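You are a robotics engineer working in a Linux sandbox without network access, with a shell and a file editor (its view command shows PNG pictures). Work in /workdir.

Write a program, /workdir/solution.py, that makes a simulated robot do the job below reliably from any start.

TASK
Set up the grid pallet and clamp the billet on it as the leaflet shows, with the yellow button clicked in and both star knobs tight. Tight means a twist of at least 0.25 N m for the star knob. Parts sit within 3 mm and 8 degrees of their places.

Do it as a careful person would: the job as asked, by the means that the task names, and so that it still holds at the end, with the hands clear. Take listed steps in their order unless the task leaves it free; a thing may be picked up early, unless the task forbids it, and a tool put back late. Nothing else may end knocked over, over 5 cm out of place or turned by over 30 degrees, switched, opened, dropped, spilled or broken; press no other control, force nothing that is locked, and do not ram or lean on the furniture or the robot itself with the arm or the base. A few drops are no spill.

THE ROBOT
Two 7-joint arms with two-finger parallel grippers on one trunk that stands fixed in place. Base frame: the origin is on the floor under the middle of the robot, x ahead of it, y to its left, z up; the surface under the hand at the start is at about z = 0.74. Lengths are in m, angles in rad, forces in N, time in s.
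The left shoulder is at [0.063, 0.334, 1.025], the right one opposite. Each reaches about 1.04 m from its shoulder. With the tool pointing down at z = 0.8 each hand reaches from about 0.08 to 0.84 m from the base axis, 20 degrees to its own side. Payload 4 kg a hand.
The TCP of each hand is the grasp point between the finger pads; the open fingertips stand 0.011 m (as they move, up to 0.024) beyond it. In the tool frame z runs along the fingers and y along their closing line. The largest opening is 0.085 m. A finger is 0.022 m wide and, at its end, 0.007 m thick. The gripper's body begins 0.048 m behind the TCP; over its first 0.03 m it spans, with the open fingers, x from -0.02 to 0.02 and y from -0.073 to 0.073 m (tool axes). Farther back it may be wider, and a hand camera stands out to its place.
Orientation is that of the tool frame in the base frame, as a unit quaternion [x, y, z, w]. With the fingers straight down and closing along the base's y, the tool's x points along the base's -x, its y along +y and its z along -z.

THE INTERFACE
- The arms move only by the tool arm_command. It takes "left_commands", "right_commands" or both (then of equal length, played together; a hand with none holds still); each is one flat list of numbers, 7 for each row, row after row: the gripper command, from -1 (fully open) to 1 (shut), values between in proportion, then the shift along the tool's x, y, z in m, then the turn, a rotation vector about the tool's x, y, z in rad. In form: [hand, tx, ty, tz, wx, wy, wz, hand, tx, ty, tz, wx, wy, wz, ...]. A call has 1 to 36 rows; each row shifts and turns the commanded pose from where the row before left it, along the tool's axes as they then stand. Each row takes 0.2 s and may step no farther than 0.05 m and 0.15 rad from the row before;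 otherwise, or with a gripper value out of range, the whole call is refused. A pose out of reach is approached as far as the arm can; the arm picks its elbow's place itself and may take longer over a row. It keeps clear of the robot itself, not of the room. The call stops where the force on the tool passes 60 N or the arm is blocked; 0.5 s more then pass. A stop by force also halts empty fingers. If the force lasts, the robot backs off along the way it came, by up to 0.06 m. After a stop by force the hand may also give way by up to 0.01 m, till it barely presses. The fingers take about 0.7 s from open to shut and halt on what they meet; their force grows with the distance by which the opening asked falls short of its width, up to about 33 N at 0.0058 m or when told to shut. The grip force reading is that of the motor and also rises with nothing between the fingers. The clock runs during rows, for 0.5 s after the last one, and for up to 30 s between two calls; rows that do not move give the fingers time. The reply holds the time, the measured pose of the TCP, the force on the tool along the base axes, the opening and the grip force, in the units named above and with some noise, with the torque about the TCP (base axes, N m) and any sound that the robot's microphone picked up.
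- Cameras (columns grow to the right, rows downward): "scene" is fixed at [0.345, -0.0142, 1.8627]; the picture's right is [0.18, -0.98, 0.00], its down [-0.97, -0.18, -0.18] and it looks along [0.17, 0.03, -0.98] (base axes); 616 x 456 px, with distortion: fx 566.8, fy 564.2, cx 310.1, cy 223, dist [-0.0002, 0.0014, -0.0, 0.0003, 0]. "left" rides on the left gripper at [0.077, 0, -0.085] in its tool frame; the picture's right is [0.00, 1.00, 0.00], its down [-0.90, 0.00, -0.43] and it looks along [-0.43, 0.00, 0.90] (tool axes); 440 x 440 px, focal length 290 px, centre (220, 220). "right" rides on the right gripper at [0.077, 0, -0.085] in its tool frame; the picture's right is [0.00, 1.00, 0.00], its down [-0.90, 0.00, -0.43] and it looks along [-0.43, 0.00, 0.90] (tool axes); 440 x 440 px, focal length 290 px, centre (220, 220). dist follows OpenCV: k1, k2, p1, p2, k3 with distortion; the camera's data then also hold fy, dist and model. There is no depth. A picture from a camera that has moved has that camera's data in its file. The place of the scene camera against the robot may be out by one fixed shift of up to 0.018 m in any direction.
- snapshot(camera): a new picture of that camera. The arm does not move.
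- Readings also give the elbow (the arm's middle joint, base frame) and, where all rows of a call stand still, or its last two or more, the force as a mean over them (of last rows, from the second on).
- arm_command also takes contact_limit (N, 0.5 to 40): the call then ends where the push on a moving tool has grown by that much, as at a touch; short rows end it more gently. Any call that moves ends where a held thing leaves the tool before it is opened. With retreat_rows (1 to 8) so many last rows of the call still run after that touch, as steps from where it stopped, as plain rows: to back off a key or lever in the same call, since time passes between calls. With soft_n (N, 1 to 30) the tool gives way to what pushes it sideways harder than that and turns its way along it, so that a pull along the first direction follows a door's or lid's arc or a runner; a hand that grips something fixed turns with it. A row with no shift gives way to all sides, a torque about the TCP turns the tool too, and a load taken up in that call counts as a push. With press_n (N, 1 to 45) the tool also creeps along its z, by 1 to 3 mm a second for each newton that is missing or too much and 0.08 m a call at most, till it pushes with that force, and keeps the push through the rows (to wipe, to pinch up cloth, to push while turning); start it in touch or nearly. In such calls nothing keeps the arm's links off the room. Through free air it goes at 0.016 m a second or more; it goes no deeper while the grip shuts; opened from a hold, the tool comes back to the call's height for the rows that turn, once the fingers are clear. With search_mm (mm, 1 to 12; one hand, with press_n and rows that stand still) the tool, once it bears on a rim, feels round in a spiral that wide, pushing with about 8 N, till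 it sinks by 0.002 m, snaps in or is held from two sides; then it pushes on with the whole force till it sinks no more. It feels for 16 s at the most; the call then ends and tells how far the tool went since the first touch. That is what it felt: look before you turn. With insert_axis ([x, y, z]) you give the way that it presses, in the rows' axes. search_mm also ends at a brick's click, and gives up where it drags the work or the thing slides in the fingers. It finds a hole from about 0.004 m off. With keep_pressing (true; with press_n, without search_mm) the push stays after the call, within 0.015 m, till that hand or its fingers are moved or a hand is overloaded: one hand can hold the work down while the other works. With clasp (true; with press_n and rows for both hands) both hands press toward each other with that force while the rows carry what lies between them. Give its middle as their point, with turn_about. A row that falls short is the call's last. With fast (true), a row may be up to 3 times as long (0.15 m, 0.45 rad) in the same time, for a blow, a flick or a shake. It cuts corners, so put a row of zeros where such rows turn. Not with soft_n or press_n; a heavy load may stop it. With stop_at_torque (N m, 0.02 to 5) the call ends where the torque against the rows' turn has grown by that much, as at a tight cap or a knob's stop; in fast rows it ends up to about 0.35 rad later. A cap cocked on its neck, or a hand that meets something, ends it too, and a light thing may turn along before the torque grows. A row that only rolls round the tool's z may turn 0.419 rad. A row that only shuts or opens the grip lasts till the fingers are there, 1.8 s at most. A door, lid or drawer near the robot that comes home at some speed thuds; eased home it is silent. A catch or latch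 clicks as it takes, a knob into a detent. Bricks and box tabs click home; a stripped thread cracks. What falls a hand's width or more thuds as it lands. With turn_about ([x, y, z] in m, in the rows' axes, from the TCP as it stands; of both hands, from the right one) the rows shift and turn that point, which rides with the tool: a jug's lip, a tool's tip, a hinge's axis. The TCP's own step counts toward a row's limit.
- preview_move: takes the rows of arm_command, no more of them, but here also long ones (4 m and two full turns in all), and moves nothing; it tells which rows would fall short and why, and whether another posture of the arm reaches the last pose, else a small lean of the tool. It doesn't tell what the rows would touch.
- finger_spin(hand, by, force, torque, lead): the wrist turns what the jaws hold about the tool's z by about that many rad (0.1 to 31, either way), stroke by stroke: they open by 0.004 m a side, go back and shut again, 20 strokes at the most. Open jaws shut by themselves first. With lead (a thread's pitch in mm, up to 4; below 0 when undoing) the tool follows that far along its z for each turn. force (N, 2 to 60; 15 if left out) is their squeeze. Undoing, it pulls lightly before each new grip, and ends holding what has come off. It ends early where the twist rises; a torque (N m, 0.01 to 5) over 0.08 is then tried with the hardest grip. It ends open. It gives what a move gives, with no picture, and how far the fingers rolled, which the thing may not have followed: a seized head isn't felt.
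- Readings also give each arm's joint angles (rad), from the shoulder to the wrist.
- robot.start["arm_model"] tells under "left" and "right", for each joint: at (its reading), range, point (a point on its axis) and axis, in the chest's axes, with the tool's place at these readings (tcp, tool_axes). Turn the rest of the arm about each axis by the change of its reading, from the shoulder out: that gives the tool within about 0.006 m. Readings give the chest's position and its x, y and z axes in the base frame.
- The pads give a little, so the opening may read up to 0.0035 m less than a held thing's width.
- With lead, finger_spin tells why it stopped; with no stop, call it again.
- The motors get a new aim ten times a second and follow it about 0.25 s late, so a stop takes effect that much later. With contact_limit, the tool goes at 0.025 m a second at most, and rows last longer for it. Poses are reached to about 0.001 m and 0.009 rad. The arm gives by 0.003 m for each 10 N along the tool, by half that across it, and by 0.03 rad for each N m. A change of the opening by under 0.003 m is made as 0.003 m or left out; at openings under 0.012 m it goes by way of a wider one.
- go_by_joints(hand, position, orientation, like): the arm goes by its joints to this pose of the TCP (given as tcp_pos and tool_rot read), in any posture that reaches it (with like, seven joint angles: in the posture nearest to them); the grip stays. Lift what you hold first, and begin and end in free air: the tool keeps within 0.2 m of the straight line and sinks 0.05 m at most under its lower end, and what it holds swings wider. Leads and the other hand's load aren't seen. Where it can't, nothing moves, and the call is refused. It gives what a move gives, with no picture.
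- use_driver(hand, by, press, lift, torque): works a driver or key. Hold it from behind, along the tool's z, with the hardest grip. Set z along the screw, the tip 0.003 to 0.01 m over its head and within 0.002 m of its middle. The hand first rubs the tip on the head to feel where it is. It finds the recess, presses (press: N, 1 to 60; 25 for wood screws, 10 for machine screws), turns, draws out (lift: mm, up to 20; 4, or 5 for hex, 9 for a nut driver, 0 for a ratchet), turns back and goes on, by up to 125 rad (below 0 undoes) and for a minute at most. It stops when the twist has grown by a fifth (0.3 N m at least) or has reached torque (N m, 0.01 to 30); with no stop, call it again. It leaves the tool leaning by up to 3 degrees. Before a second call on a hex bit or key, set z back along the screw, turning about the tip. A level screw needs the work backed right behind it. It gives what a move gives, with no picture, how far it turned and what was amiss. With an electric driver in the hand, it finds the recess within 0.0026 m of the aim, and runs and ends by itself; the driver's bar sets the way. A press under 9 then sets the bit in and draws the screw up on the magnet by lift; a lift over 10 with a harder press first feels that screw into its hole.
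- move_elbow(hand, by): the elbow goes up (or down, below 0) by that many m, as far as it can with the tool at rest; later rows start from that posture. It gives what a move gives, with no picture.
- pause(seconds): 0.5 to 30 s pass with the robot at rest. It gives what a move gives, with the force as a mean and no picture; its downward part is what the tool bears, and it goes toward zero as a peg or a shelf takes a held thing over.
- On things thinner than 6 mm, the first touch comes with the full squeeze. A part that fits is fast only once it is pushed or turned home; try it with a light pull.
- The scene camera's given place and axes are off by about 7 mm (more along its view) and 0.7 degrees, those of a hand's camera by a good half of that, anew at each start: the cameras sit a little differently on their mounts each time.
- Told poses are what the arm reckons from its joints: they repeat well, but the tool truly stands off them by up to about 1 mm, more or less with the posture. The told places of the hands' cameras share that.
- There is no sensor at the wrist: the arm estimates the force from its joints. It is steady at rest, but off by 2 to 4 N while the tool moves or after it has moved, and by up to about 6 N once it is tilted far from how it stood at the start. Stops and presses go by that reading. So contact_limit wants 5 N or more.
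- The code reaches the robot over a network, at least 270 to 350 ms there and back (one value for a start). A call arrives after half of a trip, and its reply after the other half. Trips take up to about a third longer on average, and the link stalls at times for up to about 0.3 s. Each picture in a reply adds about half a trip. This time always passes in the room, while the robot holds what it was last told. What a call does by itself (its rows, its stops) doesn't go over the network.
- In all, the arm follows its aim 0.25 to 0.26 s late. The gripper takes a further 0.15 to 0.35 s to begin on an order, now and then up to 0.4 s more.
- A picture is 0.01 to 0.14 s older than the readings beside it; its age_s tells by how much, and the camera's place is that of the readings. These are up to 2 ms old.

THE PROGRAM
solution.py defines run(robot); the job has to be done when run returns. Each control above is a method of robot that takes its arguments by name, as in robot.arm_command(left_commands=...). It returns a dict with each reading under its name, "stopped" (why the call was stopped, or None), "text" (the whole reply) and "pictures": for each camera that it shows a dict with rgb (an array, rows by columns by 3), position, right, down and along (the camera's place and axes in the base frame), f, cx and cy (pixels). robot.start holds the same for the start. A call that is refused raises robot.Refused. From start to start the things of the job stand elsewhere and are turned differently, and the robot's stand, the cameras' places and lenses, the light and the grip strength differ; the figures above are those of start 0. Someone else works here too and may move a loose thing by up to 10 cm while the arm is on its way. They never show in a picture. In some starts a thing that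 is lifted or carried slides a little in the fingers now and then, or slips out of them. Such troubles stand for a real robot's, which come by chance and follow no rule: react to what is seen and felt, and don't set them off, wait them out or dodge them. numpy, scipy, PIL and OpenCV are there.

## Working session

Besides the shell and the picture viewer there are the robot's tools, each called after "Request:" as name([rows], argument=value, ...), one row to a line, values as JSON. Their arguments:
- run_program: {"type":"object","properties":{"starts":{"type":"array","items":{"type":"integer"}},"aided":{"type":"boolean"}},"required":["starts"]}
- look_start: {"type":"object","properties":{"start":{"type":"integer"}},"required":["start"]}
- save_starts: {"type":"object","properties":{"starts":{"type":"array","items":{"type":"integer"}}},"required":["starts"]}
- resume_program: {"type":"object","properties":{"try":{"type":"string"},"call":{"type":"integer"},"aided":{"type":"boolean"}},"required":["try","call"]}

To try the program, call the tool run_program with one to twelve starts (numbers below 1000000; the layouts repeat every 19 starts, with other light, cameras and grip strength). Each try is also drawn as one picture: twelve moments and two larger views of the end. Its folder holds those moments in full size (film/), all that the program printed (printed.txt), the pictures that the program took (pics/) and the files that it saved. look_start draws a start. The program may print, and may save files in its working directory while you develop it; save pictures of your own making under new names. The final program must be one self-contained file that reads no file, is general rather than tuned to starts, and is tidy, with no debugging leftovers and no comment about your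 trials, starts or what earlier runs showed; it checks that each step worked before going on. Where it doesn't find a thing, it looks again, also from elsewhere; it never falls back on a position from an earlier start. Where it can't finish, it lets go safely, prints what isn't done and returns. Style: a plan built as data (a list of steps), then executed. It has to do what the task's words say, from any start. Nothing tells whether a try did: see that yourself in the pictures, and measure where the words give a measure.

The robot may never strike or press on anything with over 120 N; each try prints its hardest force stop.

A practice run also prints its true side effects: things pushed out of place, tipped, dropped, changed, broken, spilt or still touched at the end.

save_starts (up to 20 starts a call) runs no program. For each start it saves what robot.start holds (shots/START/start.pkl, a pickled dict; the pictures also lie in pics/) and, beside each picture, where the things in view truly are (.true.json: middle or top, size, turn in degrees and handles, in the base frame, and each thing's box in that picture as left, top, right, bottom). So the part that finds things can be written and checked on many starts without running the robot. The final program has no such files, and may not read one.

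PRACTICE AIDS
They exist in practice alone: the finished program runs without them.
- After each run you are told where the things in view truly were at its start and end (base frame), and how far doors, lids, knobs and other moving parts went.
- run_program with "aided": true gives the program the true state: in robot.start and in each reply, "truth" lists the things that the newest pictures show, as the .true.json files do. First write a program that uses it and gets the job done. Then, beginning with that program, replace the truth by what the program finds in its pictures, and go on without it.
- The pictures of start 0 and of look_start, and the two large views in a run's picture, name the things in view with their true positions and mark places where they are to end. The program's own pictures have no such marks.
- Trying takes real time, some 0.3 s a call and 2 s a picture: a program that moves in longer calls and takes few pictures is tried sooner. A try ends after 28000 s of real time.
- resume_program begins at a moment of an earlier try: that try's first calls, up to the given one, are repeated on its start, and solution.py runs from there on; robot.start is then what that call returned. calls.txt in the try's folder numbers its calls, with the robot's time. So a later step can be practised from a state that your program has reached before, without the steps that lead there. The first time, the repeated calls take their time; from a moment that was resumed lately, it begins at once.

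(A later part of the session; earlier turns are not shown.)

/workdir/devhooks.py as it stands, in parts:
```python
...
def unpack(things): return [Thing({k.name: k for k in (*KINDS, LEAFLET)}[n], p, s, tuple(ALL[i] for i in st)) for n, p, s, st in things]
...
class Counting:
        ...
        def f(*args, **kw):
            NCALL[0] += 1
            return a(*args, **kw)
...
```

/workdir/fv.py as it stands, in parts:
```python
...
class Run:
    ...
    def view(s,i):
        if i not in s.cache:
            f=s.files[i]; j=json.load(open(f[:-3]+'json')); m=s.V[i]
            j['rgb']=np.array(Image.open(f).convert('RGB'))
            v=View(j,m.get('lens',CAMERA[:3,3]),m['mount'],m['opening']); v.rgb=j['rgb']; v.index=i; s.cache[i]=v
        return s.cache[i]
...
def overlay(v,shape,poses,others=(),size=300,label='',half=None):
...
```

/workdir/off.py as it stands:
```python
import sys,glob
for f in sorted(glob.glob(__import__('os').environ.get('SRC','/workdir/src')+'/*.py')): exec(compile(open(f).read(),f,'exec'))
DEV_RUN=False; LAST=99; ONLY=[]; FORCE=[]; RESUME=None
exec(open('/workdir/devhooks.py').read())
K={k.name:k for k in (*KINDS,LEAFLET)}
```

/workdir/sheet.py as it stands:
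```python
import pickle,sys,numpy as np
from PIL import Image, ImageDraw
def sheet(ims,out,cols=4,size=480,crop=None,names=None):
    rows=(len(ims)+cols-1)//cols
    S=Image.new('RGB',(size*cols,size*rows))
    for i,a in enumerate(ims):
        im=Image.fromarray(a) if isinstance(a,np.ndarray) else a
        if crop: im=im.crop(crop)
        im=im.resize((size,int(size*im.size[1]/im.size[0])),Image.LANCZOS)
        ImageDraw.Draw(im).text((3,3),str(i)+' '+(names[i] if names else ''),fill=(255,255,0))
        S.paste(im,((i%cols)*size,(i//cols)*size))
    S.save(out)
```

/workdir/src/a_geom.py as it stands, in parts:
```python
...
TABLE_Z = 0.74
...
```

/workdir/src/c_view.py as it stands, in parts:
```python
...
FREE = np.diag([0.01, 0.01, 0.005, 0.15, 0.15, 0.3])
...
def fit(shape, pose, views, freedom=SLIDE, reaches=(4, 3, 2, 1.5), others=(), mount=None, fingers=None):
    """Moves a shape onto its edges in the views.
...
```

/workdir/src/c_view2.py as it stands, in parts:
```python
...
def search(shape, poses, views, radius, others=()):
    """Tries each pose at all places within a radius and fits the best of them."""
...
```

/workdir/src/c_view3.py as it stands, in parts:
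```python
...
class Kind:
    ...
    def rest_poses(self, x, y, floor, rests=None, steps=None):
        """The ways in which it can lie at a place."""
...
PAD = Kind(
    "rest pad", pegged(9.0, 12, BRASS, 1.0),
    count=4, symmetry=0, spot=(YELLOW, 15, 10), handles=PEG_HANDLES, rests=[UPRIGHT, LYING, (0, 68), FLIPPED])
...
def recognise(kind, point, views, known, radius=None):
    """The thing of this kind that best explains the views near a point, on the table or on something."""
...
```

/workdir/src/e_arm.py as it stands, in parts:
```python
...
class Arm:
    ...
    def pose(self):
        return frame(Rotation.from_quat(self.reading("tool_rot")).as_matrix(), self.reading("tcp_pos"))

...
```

View /workdir/runs/028_start117/film.png

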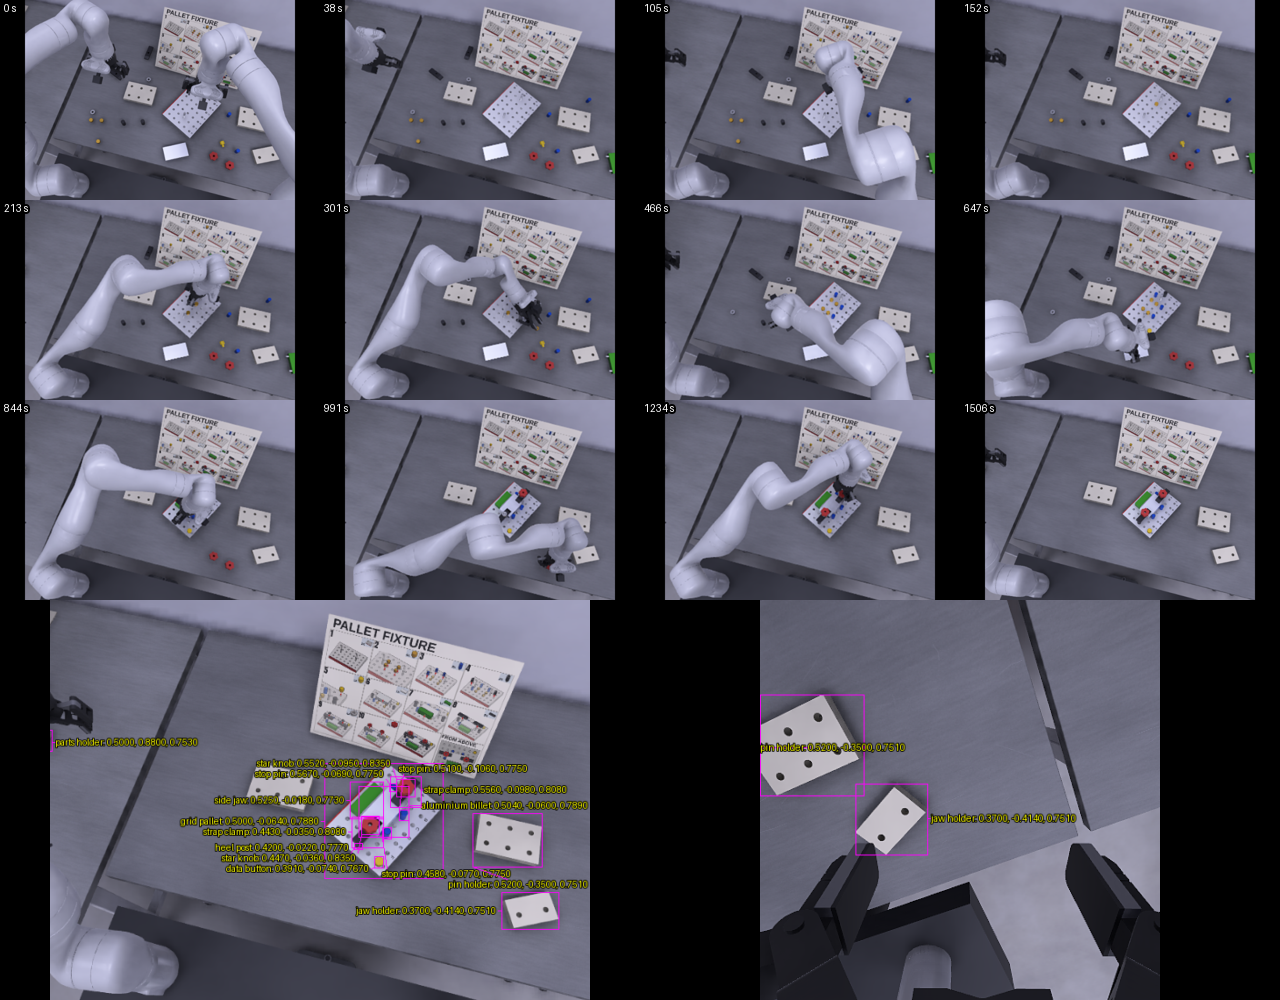

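Request:
run_program(starts=[61,62,63,64,66,67,68,69,70,71,72,73])

```text
start 61: the program ran to its end; ended at 2206 s after 937 calls; force stops 0; side effects: none; picture: runs/029_start61/film.png
truly, at the start (base frame, m): grid pallet middle [0.663, -0.22, 0.788], turned 114.0 degrees; rest pad middle [0.61, 0.001, 0.751], turned 138.0 degrees; rest pad middle [0.584, 0.269, 0.751], turned -102.0 degrees; rest pad middle [0.503, -0.136, 0.751], turned 145.0 degrees; rest pad middle [0.577, 0.132, 0.751], turned 154.0 degrees; stop pin middle [0.548, -0.573, 0.76], turned -68.0 degrees; stop pin middle [0.691, -0.573, 0.76], turned 108.0 degrees; stop pin middle [0.432, -0.38, 0.76], turned 67.0 degrees; heel post middle [0.736, 0.217, 0.764], turned 33.0 degrees; heel post middle [0.41, -0.063, 0.764], turned 61.0 degrees; aluminium billet middle [0.479, -0.296, 0.752], turned 83.0 degrees; side jaw middle [0.595, -0.466, 0.756], turned 92.0 degrees; strap clamp middle [0.47, -0.017, 0.747], turned 175.0 degrees; thick washer middle [0.46, 0.047, 0.744], turned -103.0 degrees; strap clamp middle [0.403, -0.205, 0.747], turned 73.0 degrees; thick washer middle [0.725, -0.045, 0.744], turned -42.0 degrees
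truly, at the end (base frame, m): grid pallet middle [0.663, -0.22, 0.788], turned 114.0 degrees; rest pad middle [0.649, -0.193, 0.765], turned 81.0 degrees; rest pad middle [0.676, -0.181, 0.765], turned -124.0 degrees; stop pin middle [0.713, -0.264, 0.775], turned 35.0 degrees; stop pin middle [0.646, -0.26, 0.775], turned -167.0 degrees; stop pin middle [0.622, -0.206, 0.775], turned 152.0 degrees; heel post middle [0.625, -0.138, 0.777], turned 81.0 degrees; heel post middle [0.698, -0.303, 0.777], turned -59.0 degrees; aluminium billet middle [0.668, -0.219, 0.789], turned -66.0 degrees; side jaw middle [0.711, -0.198, 0.773], turned 114.0 degrees; strap clamp middle [0.688, -0.278, 0.808], turned -66.0 degrees; strap clamp middle [0.636, -0.162, 0.808], turned 114.0 degrees; thick washer middle [0.637, -0.165, 0.819], turned -166.0 degrees; star knob middle [0.637, -0.165, 0.835], turned 140.0 degrees; star knob middle [0.686, -0.275, 0.835], turned 29.0 degrees; data button middle [0.57, -0.163, 0.767], turned -169.0 degrees
mount the rest pad on C2: the rest pad slipped out of the fingers
mount the rest pad on C2: the rest pad slipped out of the fingers
mount the rest pad on C2: the rest pad isn't where it was
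mount the rest pad on E2: no rest pad is to be seen
mount the rest pad on E2: no rest pad is to be seen
mount the side jaw on C1 and E1: the side jaw lies otherwise than it seemed

start 62: the program ran to its end; ended at 1420 s after 510 calls; force stops 0; side effects: none; picture: runs/029_start62/film.png
truly, at the start (base frame, m): grid pallet middle [0.463, -0.078, 0.788], turned 95.0 degrees; rest pad middle [0.605, 0.048, 0.751], turned 153.0 degrees; rest pad middle [0.241, 0.107, 0.751], turned 83.0 degrees; rest pad middle [0.367, 0.219, 0.751], turned 6.0 degrees; rest pad middle [0.357, 0.164, 0.751], turned 164.0 degrees; stop pin middle [0.266, -0.266, 0.76], turned -122.0 degrees; stop pin middle [0.279, -0.307, 0.76], turned 171.0 degrees; stop pin middle [0.359, -0.524, 0.76], turned -34.0 degrees; heel post middle [0.37, 0.317, 0.764], turned 35.0 degrees; heel post middle [0.631, 0.092, 0.749], turned -171.0 degrees; aluminium billet middle [0.298, -0.035, 0.752], turned -1.0 degrees; side jaw middle [0.323, -0.403, 0.759], turned -98.0 degrees; strap clamp middle [0.395, 0.1, 0.747], turned -136.0 degrees; thick washer middle [0.268, 0.149, 0.744], turned 123.0 degrees; strap clamp middle [0.641, 0.142, 0.747], turned 10.0 degrees; thick washer middle [0.32, 0.049, 0.744], turned 45.0 degrees
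truly, at the end (base frame, m): grid pallet middle [0.463, -0.078, 0.788], turned 95.0 degrees; stop pin middle [0.434, -0.111, 0.775], turned 6.0 degrees; stop pin middle [0.429, -0.051, 0.775], turned -22.0 degrees; stop pin middle [0.496, -0.136, 0.775], turned -48.0 degrees; heel post middle [0.469, -0.168, 0.777], turned 29.0 degrees; heel post middle [0.454, 0.012, 0.777], turned -117.0 degrees; aluminium billet middle [0.468, -0.079, 0.789], turned -85.0 degrees; side jaw middle [0.515, -0.073, 0.773], turned 95.0 degrees; strap clamp middle [0.456, -0.016, 0.808], turned 95.0 degrees; thick washer middle [0.456, -0.019, 0.819], turned -2.0 degrees; strap clamp middle [0.467, -0.143, 0.808], turned -85.0 degrees; thick washer middle [0.466, -0.138, 0.819], turned -19.0 degrees; star knob middle [0.456, -0.019, 0.835], turned -173.0 degrees; star knob middle [0.467, -0.138, 0.835], turned -7.0 degrees; data button middle [0.394, 0.006, 0.767], turned 78.0 degrees; pin holder middle [0.52, -0.4, 0.751], turned -90.0 degrees
mount the strap clamp on F3: the strap clamp lies otherwise than it seemed
mount the strap clamp on F3: the strap clamp lies otherwise than it seemed

start 63: the program ran to its end; ended at 1567 s after 530 calls; force stops 0; side effects: none; picture: runs/029_start63/film.png
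truly, at the start (base frame, m): grid pallet middle [0.482, -0.086, 0.788], turned -96.0 degrees; rest pad middle [0.549, 0.334, 0.751], turned 69.0 degrees; rest pad middle [0.358, 0.232, 0.751], turned 12.0 degrees; rest pad middle [0.436, 0.269, 0.751], turned -59.0 degrees; rest pad middle [0.544, 0.067, 0.751], turned 14.0 degrees; stop pin middle [0.627, -0.199, 0.76], turned -150.0 degrees; stop pin middle [0.533, -0.482, 0.76], turned 145.0 degrees; stop pin middle [0.609, -0.455, 0.76], turned -50.0 degrees; heel post middle [0.585, 0.126, 0.764], turned -20.0 degrees; heel post middle [0.595, 0.262, 0.764], turned 144.0 degrees; aluminium billet middle [0.302, -0.046, 0.752], turned 38.0 degrees; side jaw middle [0.378, -0.469, 0.755], turned -63.0 degrees; strap clamp middle [0.428, 0.189, 0.747], turned -97.0 degrees; thick washer middle [0.466, 0.355, 0.744], turned -94.0 degrees; strap clamp middle [0.331, 0.184, 0.747], turned 5.0 degrees; thick washer middle [0.693, 0.126, 0.744], turned -158.0 degrees
truly, at the end (base frame, m): grid pallet middle [0.482, -0.086, 0.788], turned -97.0 degrees; rest pad middle [0.451, -0.112, 0.765], turned -38.0 degrees; rest pad middle [0.481, -0.115, 0.765], turned 27.0 degrees; stop pin middle [0.511, -0.119, 0.775], turned -89.0 degrees; stop pin middle [0.517, -0.06, 0.775], turned 139.0 degrees; stop pin middle [0.461, -0.024, 0.775], turned 34.0 degrees; heel post middle [0.473, -0.176, 0.777], turned -111.0 degrees; heel post middle [0.494, 0.003, 0.777], turned -122.0 degrees; aluminium billet middle [0.476, -0.085, 0.789], turned -97.0 degrees; side jaw middle [0.431, -0.08, 0.773], turned -97.0 degrees; strap clamp middle [0.491, -0.023, 0.808], turned 83.0 degrees; thick washer middle [0.476, -0.146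, 0.819], turned 148.0 degrees; strap clamp middle [0.476, -0.15, 0.808], turned -97.0 degrees; thick washer middle [0.491, -0.026, 0.819], turned 134.0 degrees; star knob middle [0.491, -0.027, 0.835], turned -95.0 degrees; star knob middle [0.477, -0.146, 0.835], turned 106.0 degrees

start 64: the program ran to its end; ended at 1387 s after 480 calls; force stops 0; side effects: none; picture: runs/029_start64/film.png
truly, at the start (base frame, m): grid pallet middle [0.584, -0.011, 0.788], turned -92.0 degrees; rest pad middle [0.712, 0.306, 0.751], turned 136.0 degrees; rest pad middle [0.715, 0.405, 0.751], turned 55.0 degrees; rest pad middle [0.403, 0.412, 0.751], turned 77.0 degrees; rest pad middle [0.489, 0.266, 0.751], turned -96.0 degrees; stop pin middle [0.584, -0.378, 0.76], turned 175.0 degrees; stop pin middle [0.707, -0.085, 0.76], turned -106.0 degrees; stop pin middle [0.659, -0.153, 0.76], turned -2.0 degrees; heel post middle [0.444, 0.44, 0.764], turned -171.0 degrees; heel post middle [0.528, 0.281, 0.764], turned -52.0 degrees; aluminium billet middle [0.435, 0.179, 0.752], turned 116.0 degrees; side jaw middle [0.406, -0.033, 0.755], turned -87.0 degrees; strap clamp middle [0.74, 0.128, 0.747], turned 128.0 degrees; thick washer middle [0.612, 0.402, 0.744], turned 137.0 degrees; strap clamp middle [0.544, 0.475, 0.747], turned 123.0 degrees; thick washer middle [0.408, 0.291, 0.744], turned 43.0 degrees
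truly, at the end (base frame, m): grid pallet middle [0.584, -0.011, 0.788], turned -92.0 degrees; stop pin middle [0.616, 0.018, 0.775], turned 112.0 degrees; stop pin middle [0.614, -0.042, 0.775], turned -71.0 degrees; stop pin middle [0.557, 0.051, 0.775], turned 14.0 degrees; heel post middle [0.589, 0.079, 0.777], turned -44.0 degrees; heel post middle [0.582, -0.101, 0.777], turned -152.0 degrees; aluminium billet middle [0.578, -0.01, 0.789], turned 88.0 degrees; side jaw middle [0.531, -0.009, 0.773], turned -92.0 degrees; strap clamp middle [0.584, -0.074, 0.808], turned -92.0 degrees; thick washer middle [0.587, 0.049, 0.819], turned -6.0 degrees; strap clamp middle [0.588, 0.052, 0.808], turned 88.0 degrees; thick washer middle [0.584, -0.071, 0.819], turned 171.0 degrees; star knob middle [0.587, 0.049, 0.835], turned -60.0 degrees; star knob middle [0.583, -0.071, 0.835], turned -176.0 degrees; data button middle [0.642, -0.103, 0.767], turned 156.0 degrees; control desk middle [0.46, -0.82, 0.779], turned -96.0 degrees
mount the strap clamp on B3: the strap clamp isn't where it was

start 66: the program ran to its end; ended at 1484 s after 532 calls; force stops 0; side effects: none; picture: runs/029_start66/film.png
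truly, at the start (base frame, m): grid pallet middle [0.624, -0.157, 0.788], turned -94.0 degrees; rest pad middle [0.394, -0.057, 0.751], turned 174.0 degrees; rest pad middle [0.387, 0.113, 0.751], turned 158.0 degrees; rest pad middle [0.621, 0.214, 0.751], turned 41.0 degrees; rest pad middle [0.75, -0.222, 0.751], turned 111.0 degrees; stop pin middle [0.404, -0.301, 0.76], turned -112.0 degrees; stop pin middle [0.535, -0.482, 0.76], turned -23.0 degrees; stop pin middle [0.533, -0.526, 0.76], turned -95.0 degrees; heel post middle [0.439, 0.074, 0.764], turned -126.0 degrees; heel post middle [0.393, -0.02, 0.764], turned -13.0 degrees; aluminium billet middle [0.477, -0.182, 0.752], turned -85.0 degrees; side jaw middle [0.605, -0.301, 0.755], turned 2.0 degrees; strap clamp middle [0.423, 0.189, 0.747], turned -92.0 degrees; thick washer middle [0.533, -0.001, 0.744], turned 66.0 degrees; strap clamp middle [0.487, 0.072, 0.747], turned 90.0 degrees; thick washer middle [0.665, 0.23, 0.744], turned 17.0 degrees
truly, at the end (base frame, m): grid pallet middle [0.624, -0.157, 0.788], turned -94.0 degrees; stop pin middle [0.654, -0.189, 0.775], turned -3.0 degrees; stop pin middle [0.6, -0.095, 0.775], turned 54.0 degrees; stop pin middle [0.658, -0.129, 0.775], turned -88.0 degrees; aluminium billet middle [0.619, -0.158, 0.789], turned 86.0 degrees; side jaw middle [0.572, -0.154, 0.773], turned -94.0 degrees; strap clamp middle [0.63, -0.094, 0.808], turned 86.0 degrees; strap clamp middle [0.622, -0.222, 0.808], turned -94.0 degrees; thick washer middle [0.621, -0.217, 0.819], turned 54.0 degrees; star knob middle [0.621, -0.217, 0.835], turned 178.0 degrees; star knob middle [0.629, -0.098, 0.835], turned 113.0 degrees; data button middle [0.679, -0.251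, 0.767], turned -93.0 degrees; jaw holder middle [0.48, -0.48, 0.751], turned -90.0 degrees; pin holder middle [0.67, -0.45, 0.751], turned -90.0 degrees
mount the rest pad on C2: the rest pad isn't where it was

start 67: the program ran to its end; ended at 1398 s after 508 calls; force stops 0; side effects: none; picture: runs/029_start67/film.png
truly, at the start (base frame, m): grid pallet middle [0.507, -0.07, 0.788], turned -94.0 degrees; rest pad middle [0.31, 0.157, 0.751], turned 117.0 degrees; rest pad middle [0.362, 0.108, 0.751], turned 88.0 degrees; rest pad middle [0.388, 0.321, 0.751], turned -99.0 degrees; rest pad middle [0.414, 0.245, 0.751], turned 161.0 degrees; stop pin middle [0.658, -0.287, 0.76], turned -45.0 degrees; stop pin middle [0.435, -0.327, 0.76], turned -105.0 degrees; stop pin middle [0.619, -0.442, 0.76], turned -170.0 degrees; heel post middle [0.571, 0.348, 0.764], turned -36.0 degrees; heel post middle [0.654, 0.258, 0.764], turned -101.0 degrees; aluminium billet middle [0.336, -0.014, 0.752], turned 141.0 degrees; side jaw middle [0.388, -0.251, 0.755], turned -177.0 degrees; strap clamp middle [0.607, 0.079, 0.747], turned -177.0 degrees; thick washer middle [0.463, 0.085, 0.744], turned 12.0 degrees; strap clamp middle [0.424, 0.188, 0.747], turned 154.0 degrees; thick washer middle [0.457, 0.366, 0.744], turned -83.0 degrees
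truly, at the end (base frame, m): grid pallet middle [0.507, -0.07, 0.788], turned -94.0 degrees; stop pin middle [0.482, -0.008, 0.775], turned -59.0 degrees; stop pin middle [0.536, -0.102, 0.775], turned -82.0 degrees; stop pin middle [0.541, -0.042, 0.775], turned 175.0 degrees; heel post middle [0.501, -0.16, 0.777], turned -100.0 degrees; heel post middle [0.515, 0.02, 0.778], turned -116.0 degrees; aluminium billet middle [0.502, -0.07, 0.789], turned 86.0 degrees; side jaw middle [0.454, -0.067, 0.773], turned -94.0 degrees; strap clamp middle [0.503, -0.134, 0.808], turned -94.0 degrees; thick washer middle [0.513, -0.01, 0.819], turned 178.0 degrees; strap clamp middle [0.512, -0.007, 0.808], turned 86.0 degrees; star knob middle [0.504, -0.13, 0.835], turned 51.0 degrees; star knob middle [0.512, -0.011, 0.835], turned -143.0 degrees; data button middle [0.561, -0.164, 0.767], turned -53.0 degrees; jaw holder middle [0.38, -0.33, 0.751], turned -90.0 degrees; pin holder middle [0.57, -0.3, 0.751], turned -90.0 degrees
mount the rest pad on E3: the rest pad isn't where it was

start 68: the program ran to its end; ended at 1409 s after 488 calls; force stops 0; side effects: none; picture: runs/029_start68/film.png
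truly, at the start (base frame, m): grid pallet middle [0.528, 0.02, 0.788], turned -90.0 degrees; rest pad middle [0.672, 0.122, 0.751], turned 116.0 degrees; rest pad middle [0.488, 0.198, 0.751], turned 117.0 degrees; rest pad middle [0.354, 0.46, 0.751], turned -52.0 degrees; rest pad middle [0.695, 0.353, 0.748], turned 106.0 degrees; stop pin middle [0.64, 0.076, 0.76], turned -116.0 degrees; stop pin middle [0.486, -0.152, 0.76], turned 70.0 degrees; stop pin middle [0.427, -0.203, 0.76], turned 159.0 degrees; heel post middle [0.467, 0.441, 0.764], turned 59.0 degrees; heel post middle [0.424, 0.235, 0.749], turned 164.0 degrees; aluminium billet middle [0.353, 0.088, 0.752], turned -22.0 degrees; side jaw middle [0.322, -0.062, 0.755], turned -88.0 degrees; strap clamp middle [0.431, 0.29, 0.747], turned 135.0 degrees; thick washer middle [0.499, 0.372, 0.744], turned 65.0 degrees; strap clamp middle [0.39, 0.199, 0.747], turned -25.0 degrees; thick washer middle [0.465, 0.21, 0.744], turned 163.0 degrees
truly, at the end (base frame, m): grid pallet middle [0.528, 0.02, 0.788], turned -90.0 degrees; rest pad middle [0.499, 0.05, 0.765], turned -12.0 degrees; stop pin middle [0.56, -0.01, 0.775], turned -124.0 degrees; stop pin middle [0.56, 0.05, 0.775], turned 16.0 degrees; stop pin middle [0.5, 0.081, 0.775], turned -12.0 degrees; heel post middle [0.53, 0.11, 0.777], turned 142.0 degrees; heel post middle [0.529, -0.069, 0.777], turned 16.0 degrees; aluminium billet middle [0.522, 0.021, 0.789], turned 89.0 degrees; side jaw middle [0.476, 0.02, 0.773], turned -90.0 degrees; strap clamp middle [0.529, -0.043, 0.808], turned -90.0 degrees; thick washer middle [0.53, 0.08, 0.819], turned 24.0 degrees; strap clamp middle [0.531, 0.085, 0.808], turned 90.0 degrees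; thick washer middle [0.53, -0.039, 0.819], turned 123.0 degrees; star knob middle [0.53, 0.08, 0.835], turned -59.0 degrees; star knob middle [0.53, -0.04, 0.835], turned 2.0 degrees; data button middle [0.59, -0.07, 0.767], turned 149.0 degrees

start 69: the program ran to its end; ended at 1296 s after 473 calls; force stops 0; side effects: none; picture: runs/029_start69/film.png
truly, at the start (base frame, m): grid pallet middle [0.601, -0.121, 0.788], turned -89.0 degrees; rest pad middle [0.739, -0.118, 0.751], turned 124.0 degrees; rest pad middle [0.562, 0.226, 0.751], turned 83.0 degrees; rest pad middle [0.633, 0.281, 0.751], turned 139.0 degrees; rest pad middle [0.445, 0.17, 0.751], turned 125.0 degrees; stop pin middle [0.535, -0.522, 0.76], turned -55.0 degrees; stop pin middle [0.67, -0.531, 0.76], turned 104.0 degrees; stop pin middle [0.55, -0.391, 0.76], turned -75.0 degrees; heel post middle [0.482, -0.043, 0.764], turned -38.0 degrees; heel post middle [0.778, 0.055, 0.764], turned -33.0 degrees; aluminium billet middle [0.441, -0.185, 0.752], turned -142.0 degrees; side jaw middle [0.424, -0.433, 0.755], turned -86.0 degrees; strap clamp middle [0.446, 0.031, 0.747], turned -123.0 degrees; thick washer middle [0.724, 0.006, 0.744], turned 64.0 degrees; strap clamp middle [0.522, 0.061, 0.747], turned 77.0 degrees; thick washer middle [0.419, -0.069, 0.744], turned 145.0 degrees
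truly, at the end (base frame, m): grid pallet middle [0.601, -0.122, 0.788], turned -89.0 degrees; stop pin middle [0.571, -0.062, 0.775], turned -56.0 degrees; stop pin middle [0.631, -0.092, 0.775], turned 134.0 degrees; stop pin middle [0.633, -0.152, 0.775], turned 53.0 degrees; heel post middle [0.601, -0.032, 0.778], turned 98.0 degrees; heel post middle [0.603, -0.212, 0.778], turned 37.0 degrees; aluminium billet middle [0.594, -0.122, 0.789], turned 91.0 degrees; side jaw middle [0.548, -0.122, 0.773], turned -89.0 degrees; strap clamp middle [0.604, -0.185, 0.808], turned -89.0 degrees; thick washer middle [0.603, -0.181, 0.819], turned 75.0 degrees; strap clamp middle [0.602, -0.058, 0.808], turned 91.0 degrees; thick washer middle [0.602, -0.062, 0.819], turned -133.0 degrees; star knob middle [0.602, -0.062, 0.835], turned 104.0 degrees; star knob middle [0.603, -0.181, 0.835], turned 97.0 degrees; data button middle [0.663, -0.211, 0.767], turned -70.0 degrees; jaw holder middle [0.481, -0.43, 0.751], turned -89.0 degrees

start 70: the program ran to its end; ended at 1425 s after 488 calls; force stops 0; side effects: none; picture: runs/029_start70/film.png
truly, at the start (base frame, m): grid pallet middle [0.562, -0.052, 0.788], turned -95.0 degrees; rest pad middle [0.684, 0.072, 0.751], turned -32.0 degrees; rest pad middle [0.558, 0.272, 0.751], turned -178.0 degrees; rest pad middle [0.361, 0.04, 0.751], turned -135.0 degrees; rest pad middle [0.566, 0.107, 0.751], turned 38.0 degrees; stop pin middle [0.587, -0.23, 0.76], turned 163.0 degrees; stop pin middle [0.708, -0.458, 0.76], turned 178.0 degrees; stop pin middle [0.722, -0.3, 0.76], turned -77.0 degrees; heel post middle [0.675, 0.183, 0.764], turned 94.0 degrees; heel post middle [0.559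, 0.231, 0.764], turned 167.0 degrees; aluminium billet middle [0.404, -0.238, 0.752], turned -152.0 degrees; side jaw middle [0.476, -0.438, 0.755], turned -111.0 degrees; strap clamp middle [0.384, 0.173, 0.747], turned 62.0 degrees; thick washer middle [0.711, 0.114, 0.744], turned 79.0 degrees; strap clamp middle [0.499, 0.284, 0.747], turned 96.0 degrees; thick washer middle [0.621, 0.299, 0.744], turned 113.0 degrees
truly, at the end (base frame, m): grid pallet middle [0.561, -0.052, 0.788], turned -95.0 degrees; stop pin middle [0.59, -0.085, 0.775], turned -121.0 degrees; stop pin middle [0.539, 0.01, 0.775], turned -131.0 degrees; stop pin middle [0.596, -0.025, 0.775], turned -29.0 degrees; heel post middle [0.555, -0.142, 0.777], turned -11.0 degrees; heel post middle [0.571, 0.037, 0.778], turned 53.0 degrees; aluminium billet middle [0.556, -0.052, 0.789], turned -95.0 degrees; side jaw middle [0.509, -0.047, 0.773], turned -95.0 degrees; strap clamp middle [0.568, 0.012, 0.808], turned 85.0 degrees; strap clamp middle [0.558, -0.117, 0.808], turned -95.0 degrees; thick washer middle [0.557, -0.112, 0.819], turned 17.0 degrees; star knob middle [0.558, -0.112, 0.835], turned 170.0 degrees; star knob middle [0.568, 0.007, 0.835], turned -147.0 degrees; data button middle [0.615, -0.147, 0.767], turned -86.0 degrees; jaw holder middle [0.41, -0.365, 0.751], turned -77.0 degrees; pin holder middle [0.62, -0.35, 0.751], turned -90.0 degrees

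start 71: the program ran to its end; ended at 1399 s after 491 calls; force stops 0; side effects: none; picture: runs/029_start71/film.png
truly, at the start (base frame, m): grid pallet middle [0.586, -0.162, 0.788], turned -85.0 degrees; rest pad middle [0.465, 0.143, 0.751], turned 104.0 degrees; rest pad middle [0.365, 0.017, 0.751], turned -128.0 degrees; rest pad middle [0.345, -0.019, 0.751], turned 82.0 degrees; rest pad middle [0.704, 0.3, 0.751], turned 161.0 degrees; stop pin middle [0.328, -0.323, 0.76], turned -150.0 degrees; stop pin middle [0.695, -0.517, 0.76], turned -70.0 degrees; stop pin middle [0.659, -0.539, 0.76], turned -8.0 degrees; heel post middle [0.678, 0.012, 0.764], turned -93.0 degrees; heel post middle [0.646, 0.275, 0.764], turned 170.0 degrees; aluminium billet middle [0.401, -0.099, 0.752], turned 82.0 degrees; side jaw middle [0.373, -0.238, 0.755], turned 54.0 degrees; strap clamp middle [0.508, 0.07, 0.747], turned -124.0 degrees; thick washer middle [0.693, 0.274, 0.744], turned -52.0 degrees; strap clamp middle [0.4, 0.266, 0.747], turned 64.0 degrees; thick washer middle [0.402, 0.016, 0.744], turned 123.0 degrees
truly, at the end (base frame, m): grid pallet middle [0.586, -0.162, 0.788], turned -85.0 degrees; stop pin middle [0.621, -0.189, 0.775], turned -133.0 degrees; stop pin middle [0.553, -0.104, 0.775], turned 40.0 degrees; stop pin middle [0.615, -0.129, 0.775], turned 68.0 degrees; heel post middle [0.596, -0.251, 0.778], turned 3.0 degrees; heel post middle [0.58, -0.072, 0.777], turned 107.0 degrees; aluminium billet middle [0.581, -0.161, 0.789], turned -85.0 degrees; side jaw middle [0.534, -0.167, 0.773], turned -85.0 degrees; strap clamp middle [0.583, -0.097, 0.808], turned 95.0 degrees; thick washer middle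 [0.594, -0.222, 0.819], turned -118.0 degrees; strap clamp middle [0.594, -0.226, 0.808], turned -85.0 degrees; star knob middle [0.582, -0.102, 0.835], turned -175.0 degrees; star knob middle [0.593, -0.222, 0.835], turned -18.0 degrees; data button middle [0.656, -0.246, 0.767], turned -49.0 degrees; jaw holder middle [0.43, -0.43, 0.751], turned -90.0 degrees; pin holder middle [0.62, -0.4, 0.751], turned -90.0 degrees

start 72: the program ran to its end; ended at 1666 s after 595 calls; force stops 0; side effects: none; picture: runs/029_start72/film.png
truly, at the start (base frame, m): grid pallet middle [0.648, -0.155, 0.788], turned -84.0 degrees; rest pad middle [0.506, 0.027, 0.751], turned -120.0 degrees; rest pad middle [0.684, 0.079, 0.763], turned 22.0 degrees; rest pad middle [0.671, 0.285, 0.751], turned -98.0 degrees; rest pad middle [0.548, 0.009, 0.751], turned -106.0 degrees; stop pin middle [0.401, -0.172, 0.76], turned 60.0 degrees; stop pin middle [0.459, -0.207, 0.76], turned -4.0 degrees; stop pin middle [0.774, -0.274, 0.76], turned -131.0 degrees; heel post middle [0.438, 0.272, 0.764], turned 157.0 degrees; heel post middle [0.67, 0.234, 0.764], turned 62.0 degrees; aluminium billet middle [0.47, -0.083, 0.752], turned 93.0 degrees; side jaw middle [0.736, -0.545, 0.755], turned -139.0 degrees; strap clamp middle [0.447, 0.082, 0.747], turned 62.0 degrees; thick washer middle [0.771, 0.089, 0.744], turned -77.0 degrees; strap clamp middle [0.479, 0.201, 0.747], turned 32.0 degrees; thick washer middle [0.823, 0.13, 0.744], turned -128.0 degrees
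truly, at the end (base frame, m): grid pallet middle [0.648, -0.155, 0.788], turned -84.0 degrees; stop pin middle [0.676, -0.122, 0.775], turned -26.0 degrees; stop pin middle [0.613, -0.098, 0.775], turned 35.0 degrees; stop pin middle [0.683, -0.181, 0.775], turned -108.0 degrees; heel post middle [0.659, -0.244, 0.777], turned 64.0 degrees; heel post middle [0.64, -0.066, 0.777], turned 39.0 degrees; aluminium billet middle [0.643, -0.154, 0.789], turned 97.0 degrees; side jaw middle [0.597, -0.161, 0.773], turned -84.0 degrees; strap clamp middle [0.643, -0.09, 0.808], turned 96.0 degrees; strap clamp middle [0.657, -0.218, 0.808], turned -84.0 degrees; thick washer middle [0.656, -0.215, 0.819], turned -161.0 degrees; star knob middle [0.643, -0.095, 0.835], turned 125.0 degrees; star knob middle [0.656, -0.214, 0.835], turned 8.0 degrees; data button middle [0.719, -0.238, 0.767], turned -93.0 degrees; jaw holder middle [0.48, -0.43, 0.751], turned -90.0 degrees; pin holder middle [0.67, -0.4, 0.751], turned -90.0 degrees
mount the heel post on A3: the heel post slipped out of the fingers
mount the heel post on A3: the heel post slipped out of the fingers
mount the heel post on A3: the heel post isn't where it was
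mount the side jaw on C1 and E1: the side jaw doesn't sit right

start 73: the program ran to its end; ended at 1400 s after 489 calls; force stops 0; side effects: none; picture: runs/029_start73/film.png
truly, at the start (base frame, m): grid pallet middle [0.545, -0.136, 0.788], turned -92.0 degrees; rest pad middle [0.414, 0.078, 0.751], turned -98.0 degrees; rest pad middle [0.63, 0.013, 0.751], turned 54.0 degrees; rest pad middle [0.671, 0.137, 0.751], turned -128.0 degrees; rest pad middle [0.502, 0.113, 0.751], turned -14.0 degrees; stop pin middle [0.398, -0.33, 0.76], turned -84.0 degrees; stop pin middle [0.538, -0.498, 0.76], turned 112.0 degrees; stop pin middle [0.69, -0.417, 0.76], turned 77.0 degrees; heel post middle [0.387, 0.243, 0.764], turned -43.0 degrees; heel post middle [0.426, 0.203, 0.764], turned 139.0 degrees; aluminium billet middle [0.386, -0.037, 0.752], turned -69.0 degrees; side jaw middle [0.299, -0.548, 0.755], turned 171.0 degrees; strap clamp middle [0.452, 0.107, 0.747], turned -71.0 degrees; thick washer middle [0.347, 0.191, 0.744], turned 63.0 degrees; strap clamp middle [0.34, 0.078, 0.747], turned 9.0 degrees; thick washer middle [0.393, 0.132, 0.744], turned 3.0 degrees
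truly, at the end (base frame, m): grid pallet middle [0.545, -0.136, 0.788], turned -92.0 degrees; rest pad middle [0.516, -0.165, 0.765], turned 2.0 degrees; stop pin middle [0.576, -0.167, 0.775], turned -167.0 degrees; stop pin middle [0.578, -0.107, 0.775], turned 30.0 degrees; stop pin middle [0.519, -0.074, 0.775], turned 122.0 degrees; heel post middle [0.543, -0.226, 0.777], turned 44.0 degrees; aluminium billet middle [0.54, -0.134, 0.789], turned 88.0 degrees; side jaw middle [0.493, -0.134, 0.773], turned -92.0 degrees; strap clamp middle [0.544, -0.199, 0.808], turned -92.0 degrees; thick washer middle [0.543, -0.196, 0.819], turned 93.0 degrees; strap clamp middle [0.548, -0.072, 0.808], turned 88.0 degrees; thick washer middle [0.548, -0.076, 0.819], turned 53.0 degrees; star knob middle [0.544, -0.196, 0.835], turned -119.0 degrees; star knob middle [0.548, -0.076, 0.835], turned -142.0 degrees; data button middle [0.603, -0.228, 0.767], turned 69.0 degrees; jaw holder middle [0.351, -0.452, 0.751], turned -81.0 degrees
```

```bash
cd /workdir; for r in runs/029_*; do echo "$r: $(grep -c 'heard: snap' $r/log.txt) snaps; $(grep -E "'spin'" $r/log.txt | grep -E 'stopped' | sed -E 's/.*rolled: ([0-9.]+).*stopped: (.*)/\1 \2/; s/the twist at the wrist rose to the torque asked for/T/; s/it turns too hard, or the strokes slip, at about//' | tr '\n' ';' | cut -c1-200)"; done; grep -hE "heard" runs/029_*/log.txt | sed -E 's/.*(heard[^|]*).*/\1/' | sort | uniq -c; grep -vE '^   c' runs/029_start61/log.txt | sed -n '/STEP 2 /,/STEP 4 /p' | cut -c1-190
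```

```text
runs/029_start61: 1 snaps; 9.652 T;0.017 T;10.996 T;0.017 T;
runs/029_start62: 1 snaps; 9.529  0.43 N m;0.017 T;8.901 T;0.017 T;
runs/029_start63: 1 snaps; 9.634 T;0.0 T;7.732 T;0.017 T;
runs/029_start64: 1 snaps; 11.432 T;0.017 T;11.449 T;0.017 T;
runs/029_start66: 1 snaps; 9.634 T;0.017 T;10.228 T;0.017 T;
runs/029_start67: 1 snaps; 8.744 T;0.035 T;12.025 T;0.017 T;
runs/029_start68: 1 snaps; 10.367 T;0.017 T;11.432 T;0.017 T;
runs/029_start69: 1 snaps; 8.57 T;0.035 T;11.449 T;0.017 T;
runs/029_start70: 1 snaps; 9.931 T;0.017 T;10.088 T;0.017 T;
runs/029_start71: 1 snaps; 10.996 T;0.017 T;11.449 T;0.017 T;
runs/029_start72: 1 snaps; 11.886 T;0.017 T;9.652 T;0.035 T;
runs/029_start73: 1 snaps; 9.652 T;0.017 T;10.577 T;0.017 T;
     12 heard: snap 
STEP 2 mount the rest pad on C2 call 79 real 354
HOP c79 rest pad C2 right last cost 4.2 from [0.578 0.132 0.75 ] [69. -0.  0.] to [ 0.7   -0.236  0.764] [34.  0. -0.] w19
 fit#14 sight rest pad s0.73 d [-0.3 -1.9  0.3] r [-0.1  0.  -0.3]
MISHAP the rest pad slipped out of the fingers
closer rest pad [0.59  0.13  0.755] lacking 1 [30, 31, 32]
closer rest pad [ 0.586 -0.15   0.755] lacking 1 [33, 34, 35]
search rest pad [0.577 0.13  0.781] lacking 1 [27, 28, 29]
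closer rest pad [0.59  0.13  0.755] lacking 1 [48, 49, 50]
search rest pad [0.577 0.13  0.781] lacking 1 [36, 37, 38, 39, 40, 41, 42, 43, 44, 45, 46, 47]
closer rest pad [0.59  0.13  0.755] lacking 1 [69, 70, 71]
search rest pad [0.577 0.13  0.781] lacking 1 [51, 52, 53, 54, 55, 56, 57, 58, 59, 60, 61, 62, 63, 64, 65, 66, 67, 68]
HOP c200 rest pad C2 right last cost 5.9 from [0.584 0.269 0.751] [52. 20.  0.] to [ 0.7   -0.236  0.764] [64. 20. -0.] w19
 fit#15 sight rest pad s0.64 d [ 0.5 -2.1  1.2] r [-0.   0.  -3.5]
MISHAP the rest pad slipped out of the fingers
 fit#16 pallet pallet s0.94 d [ 0.7 -0.6  0.2] r [0.1 0.1 0.1]
 fit#17 placed e-50 rest pad s0.16 d [-2.  -0.6  0.1] r [-0.  0.  0.]
 fit#18 pallet pallet s0.94 d [1.  0.1 0.2] r [0.  0.3 0. ]
 fit#19 placed e-97 rest pad s0.16 d [-2.  -0.5  0.1] r [-0.  0.  0.]
 fit#20 placed e-103 rest pad s0.14 d [-0.7 -1.4  3.5] r [-3.6  0.4 -0.5]
 fit#21 sight rest pad s0.26 d [-5.4 -5.2  7.6] r [ 50.8 -46.5 -29.2]
MISHAP the rest pad isn't where it was
search rest pad [ 0.7   -0.236  0.765] lacking 1 [81, 82, 83]
   rest pad [ 0.689 -0.186  0.777] tilt 0 yaw 0 s0.66
HOP c236 rest pad C2 right last cost 4.1 from [ 0.689 -0.186  0.777] [-40.  -0.   0.] to [ 0.702 -0.237  0.765] [34. -0.  0.] w19
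 fit#22 sight rest pad s0.68 d [-0.5 -0.5  0.3] r [0.1 0.1 2.4]
 fit#23 held rest pad s0.74 d [-0. -0. -0.] r [ 0.  -0.4  0. ]
 fit#24 pallet pallet s0.81 d [-0.7 -0.4 -0.2] r [ 0.1 -0.1 -0. ]
 fit#25 held rest pad s0.68 d [-0.  0. -0.] r [ 0.  -0.1  0. ]
 fit#26 pallet pallet s0.90 d [-0.1 -0.1 -0.1] r [-0.2  0.2  0. ]
seated at [0.542 1.297 1.599]
seated at [0.542 1.297 1.599]
seated at [0.542 1.297 1.599]
 fit#27 pallet pallet s0.81 d [ 0.1 -0.1  0.2] r [ 0.2 -0.2 -0. ]
 fit#28 placed e21 rest pad s0.71 d [-0.2 -0.7 -0.1] r [-0.   0.  -0.7]
STEP 3 mount the rest pad on E2 call 255 real 779
closer rest pad [0.59  0.13  0.755] lacking 1 [101, 102, 103]
search rest pad None lacking 1 [89, 90, 91, 92, 93, 94, 95, 96, 97, 98, 99, 100]
closer rest pad [0.59  0.13  0.755] lacking 1 [122, 123, 124]
search rest pad None lacking 1 [104, 105, 106, 107, 108, 109, 110, 111, 112, 113, 114, 115, 116, 117, 118, 119, 120, 121]
MISHAP no rest pad is to be seen
closer rest pad [0.59  0.13  0.755] lacking 1 [137, 138, 139]
search rest pad None lacking 1 [125, 126, 127, 128, 129, 130, 131, 132, 133, 134, 135, 136]
closer rest pad [0.59  0.13  0.755] lacking 1 [158, 159, 160]
search rest pad None lacking 1 [140, 141, 142, 143, 144, 145, 146, 147, 148, 149, 150, 151, 152, 153, 154, 155, 156, 157]
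MISHAP no rest pad is to be seen
closer rest pad [0.59  0.13  0.755] lacking 1 [173, 174, 175]
search rest pad None lacking 1 [161, 162, 163, 164, 165, 166, 167, 168, 169, 170, 171, 172]
search rest pad None lacking 0 [176, 177, 178, 179, 180, 181, 182, 183, 184, 185, 186, 187, 188, 189, 190, 191, 192, 193]
   rest pad [0.585 0.132 0.748] tilt 90 yaw 164 s0.50
HOP c498 rest pad E2 left stop cost 15.1 from [0.585 0.132 0.748] [-24.  -0.  -0.] to [ 0.58  -0.048  0.749] [60.  0.  0.] w19
 fit#29 sight rest pad s0.50 d [-0.3  0.1  0.3] r [0.  0.1 3.9]
 fit#30 held first rest pad s0.51 d [-0.4 -0.1 -0. ] r [ 0.  -0.2 -0. ]
 fit#31 held rest pad s0.51 d [-0.4 -0.1 -0. ] r [ 0.  -0.2 -0. ]
HOP c512 rest pad E2 left stop cost 10.9 from [ 0.58  -0.048  0.749] [-120.   50.    0.] to [ 0.644 -0.048  0.751] [-150.  -40.   -0.] w19
 fit#32 sight rest pad s0.56 d [-1.8  1.4  0.1] r [ 90.7 155.4  -0. ]
 fit#33 held rest pad s0.72 d [ 0.3 -0.1  0.2] r [ 0.   0.2 -0. ]
HOP c526 rest pad E2 right last cost 4.1 from [ 0.644 -0.048  0.752] [-60.  -0.   0.] to [ 0.676 -0.183  0.765] [ 4. -0.  0.] w19
 fit#34 sight rest pad s0.76 d [ 0.1 -1.7 -1. ] r [ 0.1  0.  -0.3]
 fit#35 held rest pad s0.73 d [-0.5  0.  -0.2] r [ 0.  0. -0.]
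 fit#36 pallet pallet s0.80 d [-0.3  0.2 -0.5] r [ 0.  -0.1 -0. ]
 fit#37 held rest pad s0.68 d [-0.  0. -0.] r [ 0.  0. -0.]
 fit#38 pallet pallet s0.84 d [-0.3 -0.1  0.1] r [ 0.1  0.1 -0.1]
seated at [-0.094  0.747  0.307]
seated at [-0.094  0.747  0.307]
seated at [-0.094  0.747  0.307]
 fit#39 pallet pallet s0.79 d [-0.  0.  0.] r [-0.  -0.1  0. ]
 fit#40 placed e19 rest pad s0.67 d [-0.5 -0.7  0. ] r [ 0.   0.  -0.4]
STEP 4 mount the stop pin on B2 call 545 real 1370
```

```bash
cd /workdir; export OMP_NUM_THREADS=1 OPENBLAS_NUM_THREADS=1; cat > lp.py <<'E'
from fv import *
import off
R=Run('029_start61'); f=R.F[29]
things=[t for t in unpack(f['things']) if norm(t.centre-[0.585,0.132,0.748])>0.01]
off.DEBUG=1
ims=[]
for idx in ([27,28,29],[30,31,32],f['views']):
    vs=[R.view(i) for i in idx]
    t=recognise(PAD,np.array([0.59,0.13,0.755]),vs,things)
    for r in [(0,90),(0,80),(0,68)]:
        m=search(PAD.shape,PAD.rest_poses(0.59,0.13,TABLE_Z,[r]),vs,0.012,things); m2=fit(PAD.shape,m.pose,vs,FREE)
        print(r,round(m.support,2),round(m2.support,2),round(m2.pose[2,2],2))
    ims+=[overlay(v,PAD.shape,[t.pose],size=370) for v in vs]
sheet(ims,'v/a.png',4,370)
E
python3 lp.py
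```

```text
rest pad [0.59  0.13  0.755] 0.74 3 [0.592 0.13  0.749] -0.0 0.45 0
(0, 90) 0.45 0.45 -0.04
(0, 80) 0.46 0.5 0.01
(0, 68) 0.4 0.41 0.27
rest pad [0.59  0.13  0.755] 0.74 3 [0.592 0.13  0.749] -0.0 0.48 6
(0, 90) 0.48 0.43 -0.05
(0, 80) 0.41 0.41 -0.01
(0, 68) 0.37 0.39 0.24
rest pad [0.59  0.13  0.755] 0.74 2 [0.592 0.13  0.749] -0.0 0.5 6
(0, 90) 0.5 0.47 -0.04
(0, 80) 0.43 0.48 0.01
(0, 68) 0.31 0.31 0.29
```

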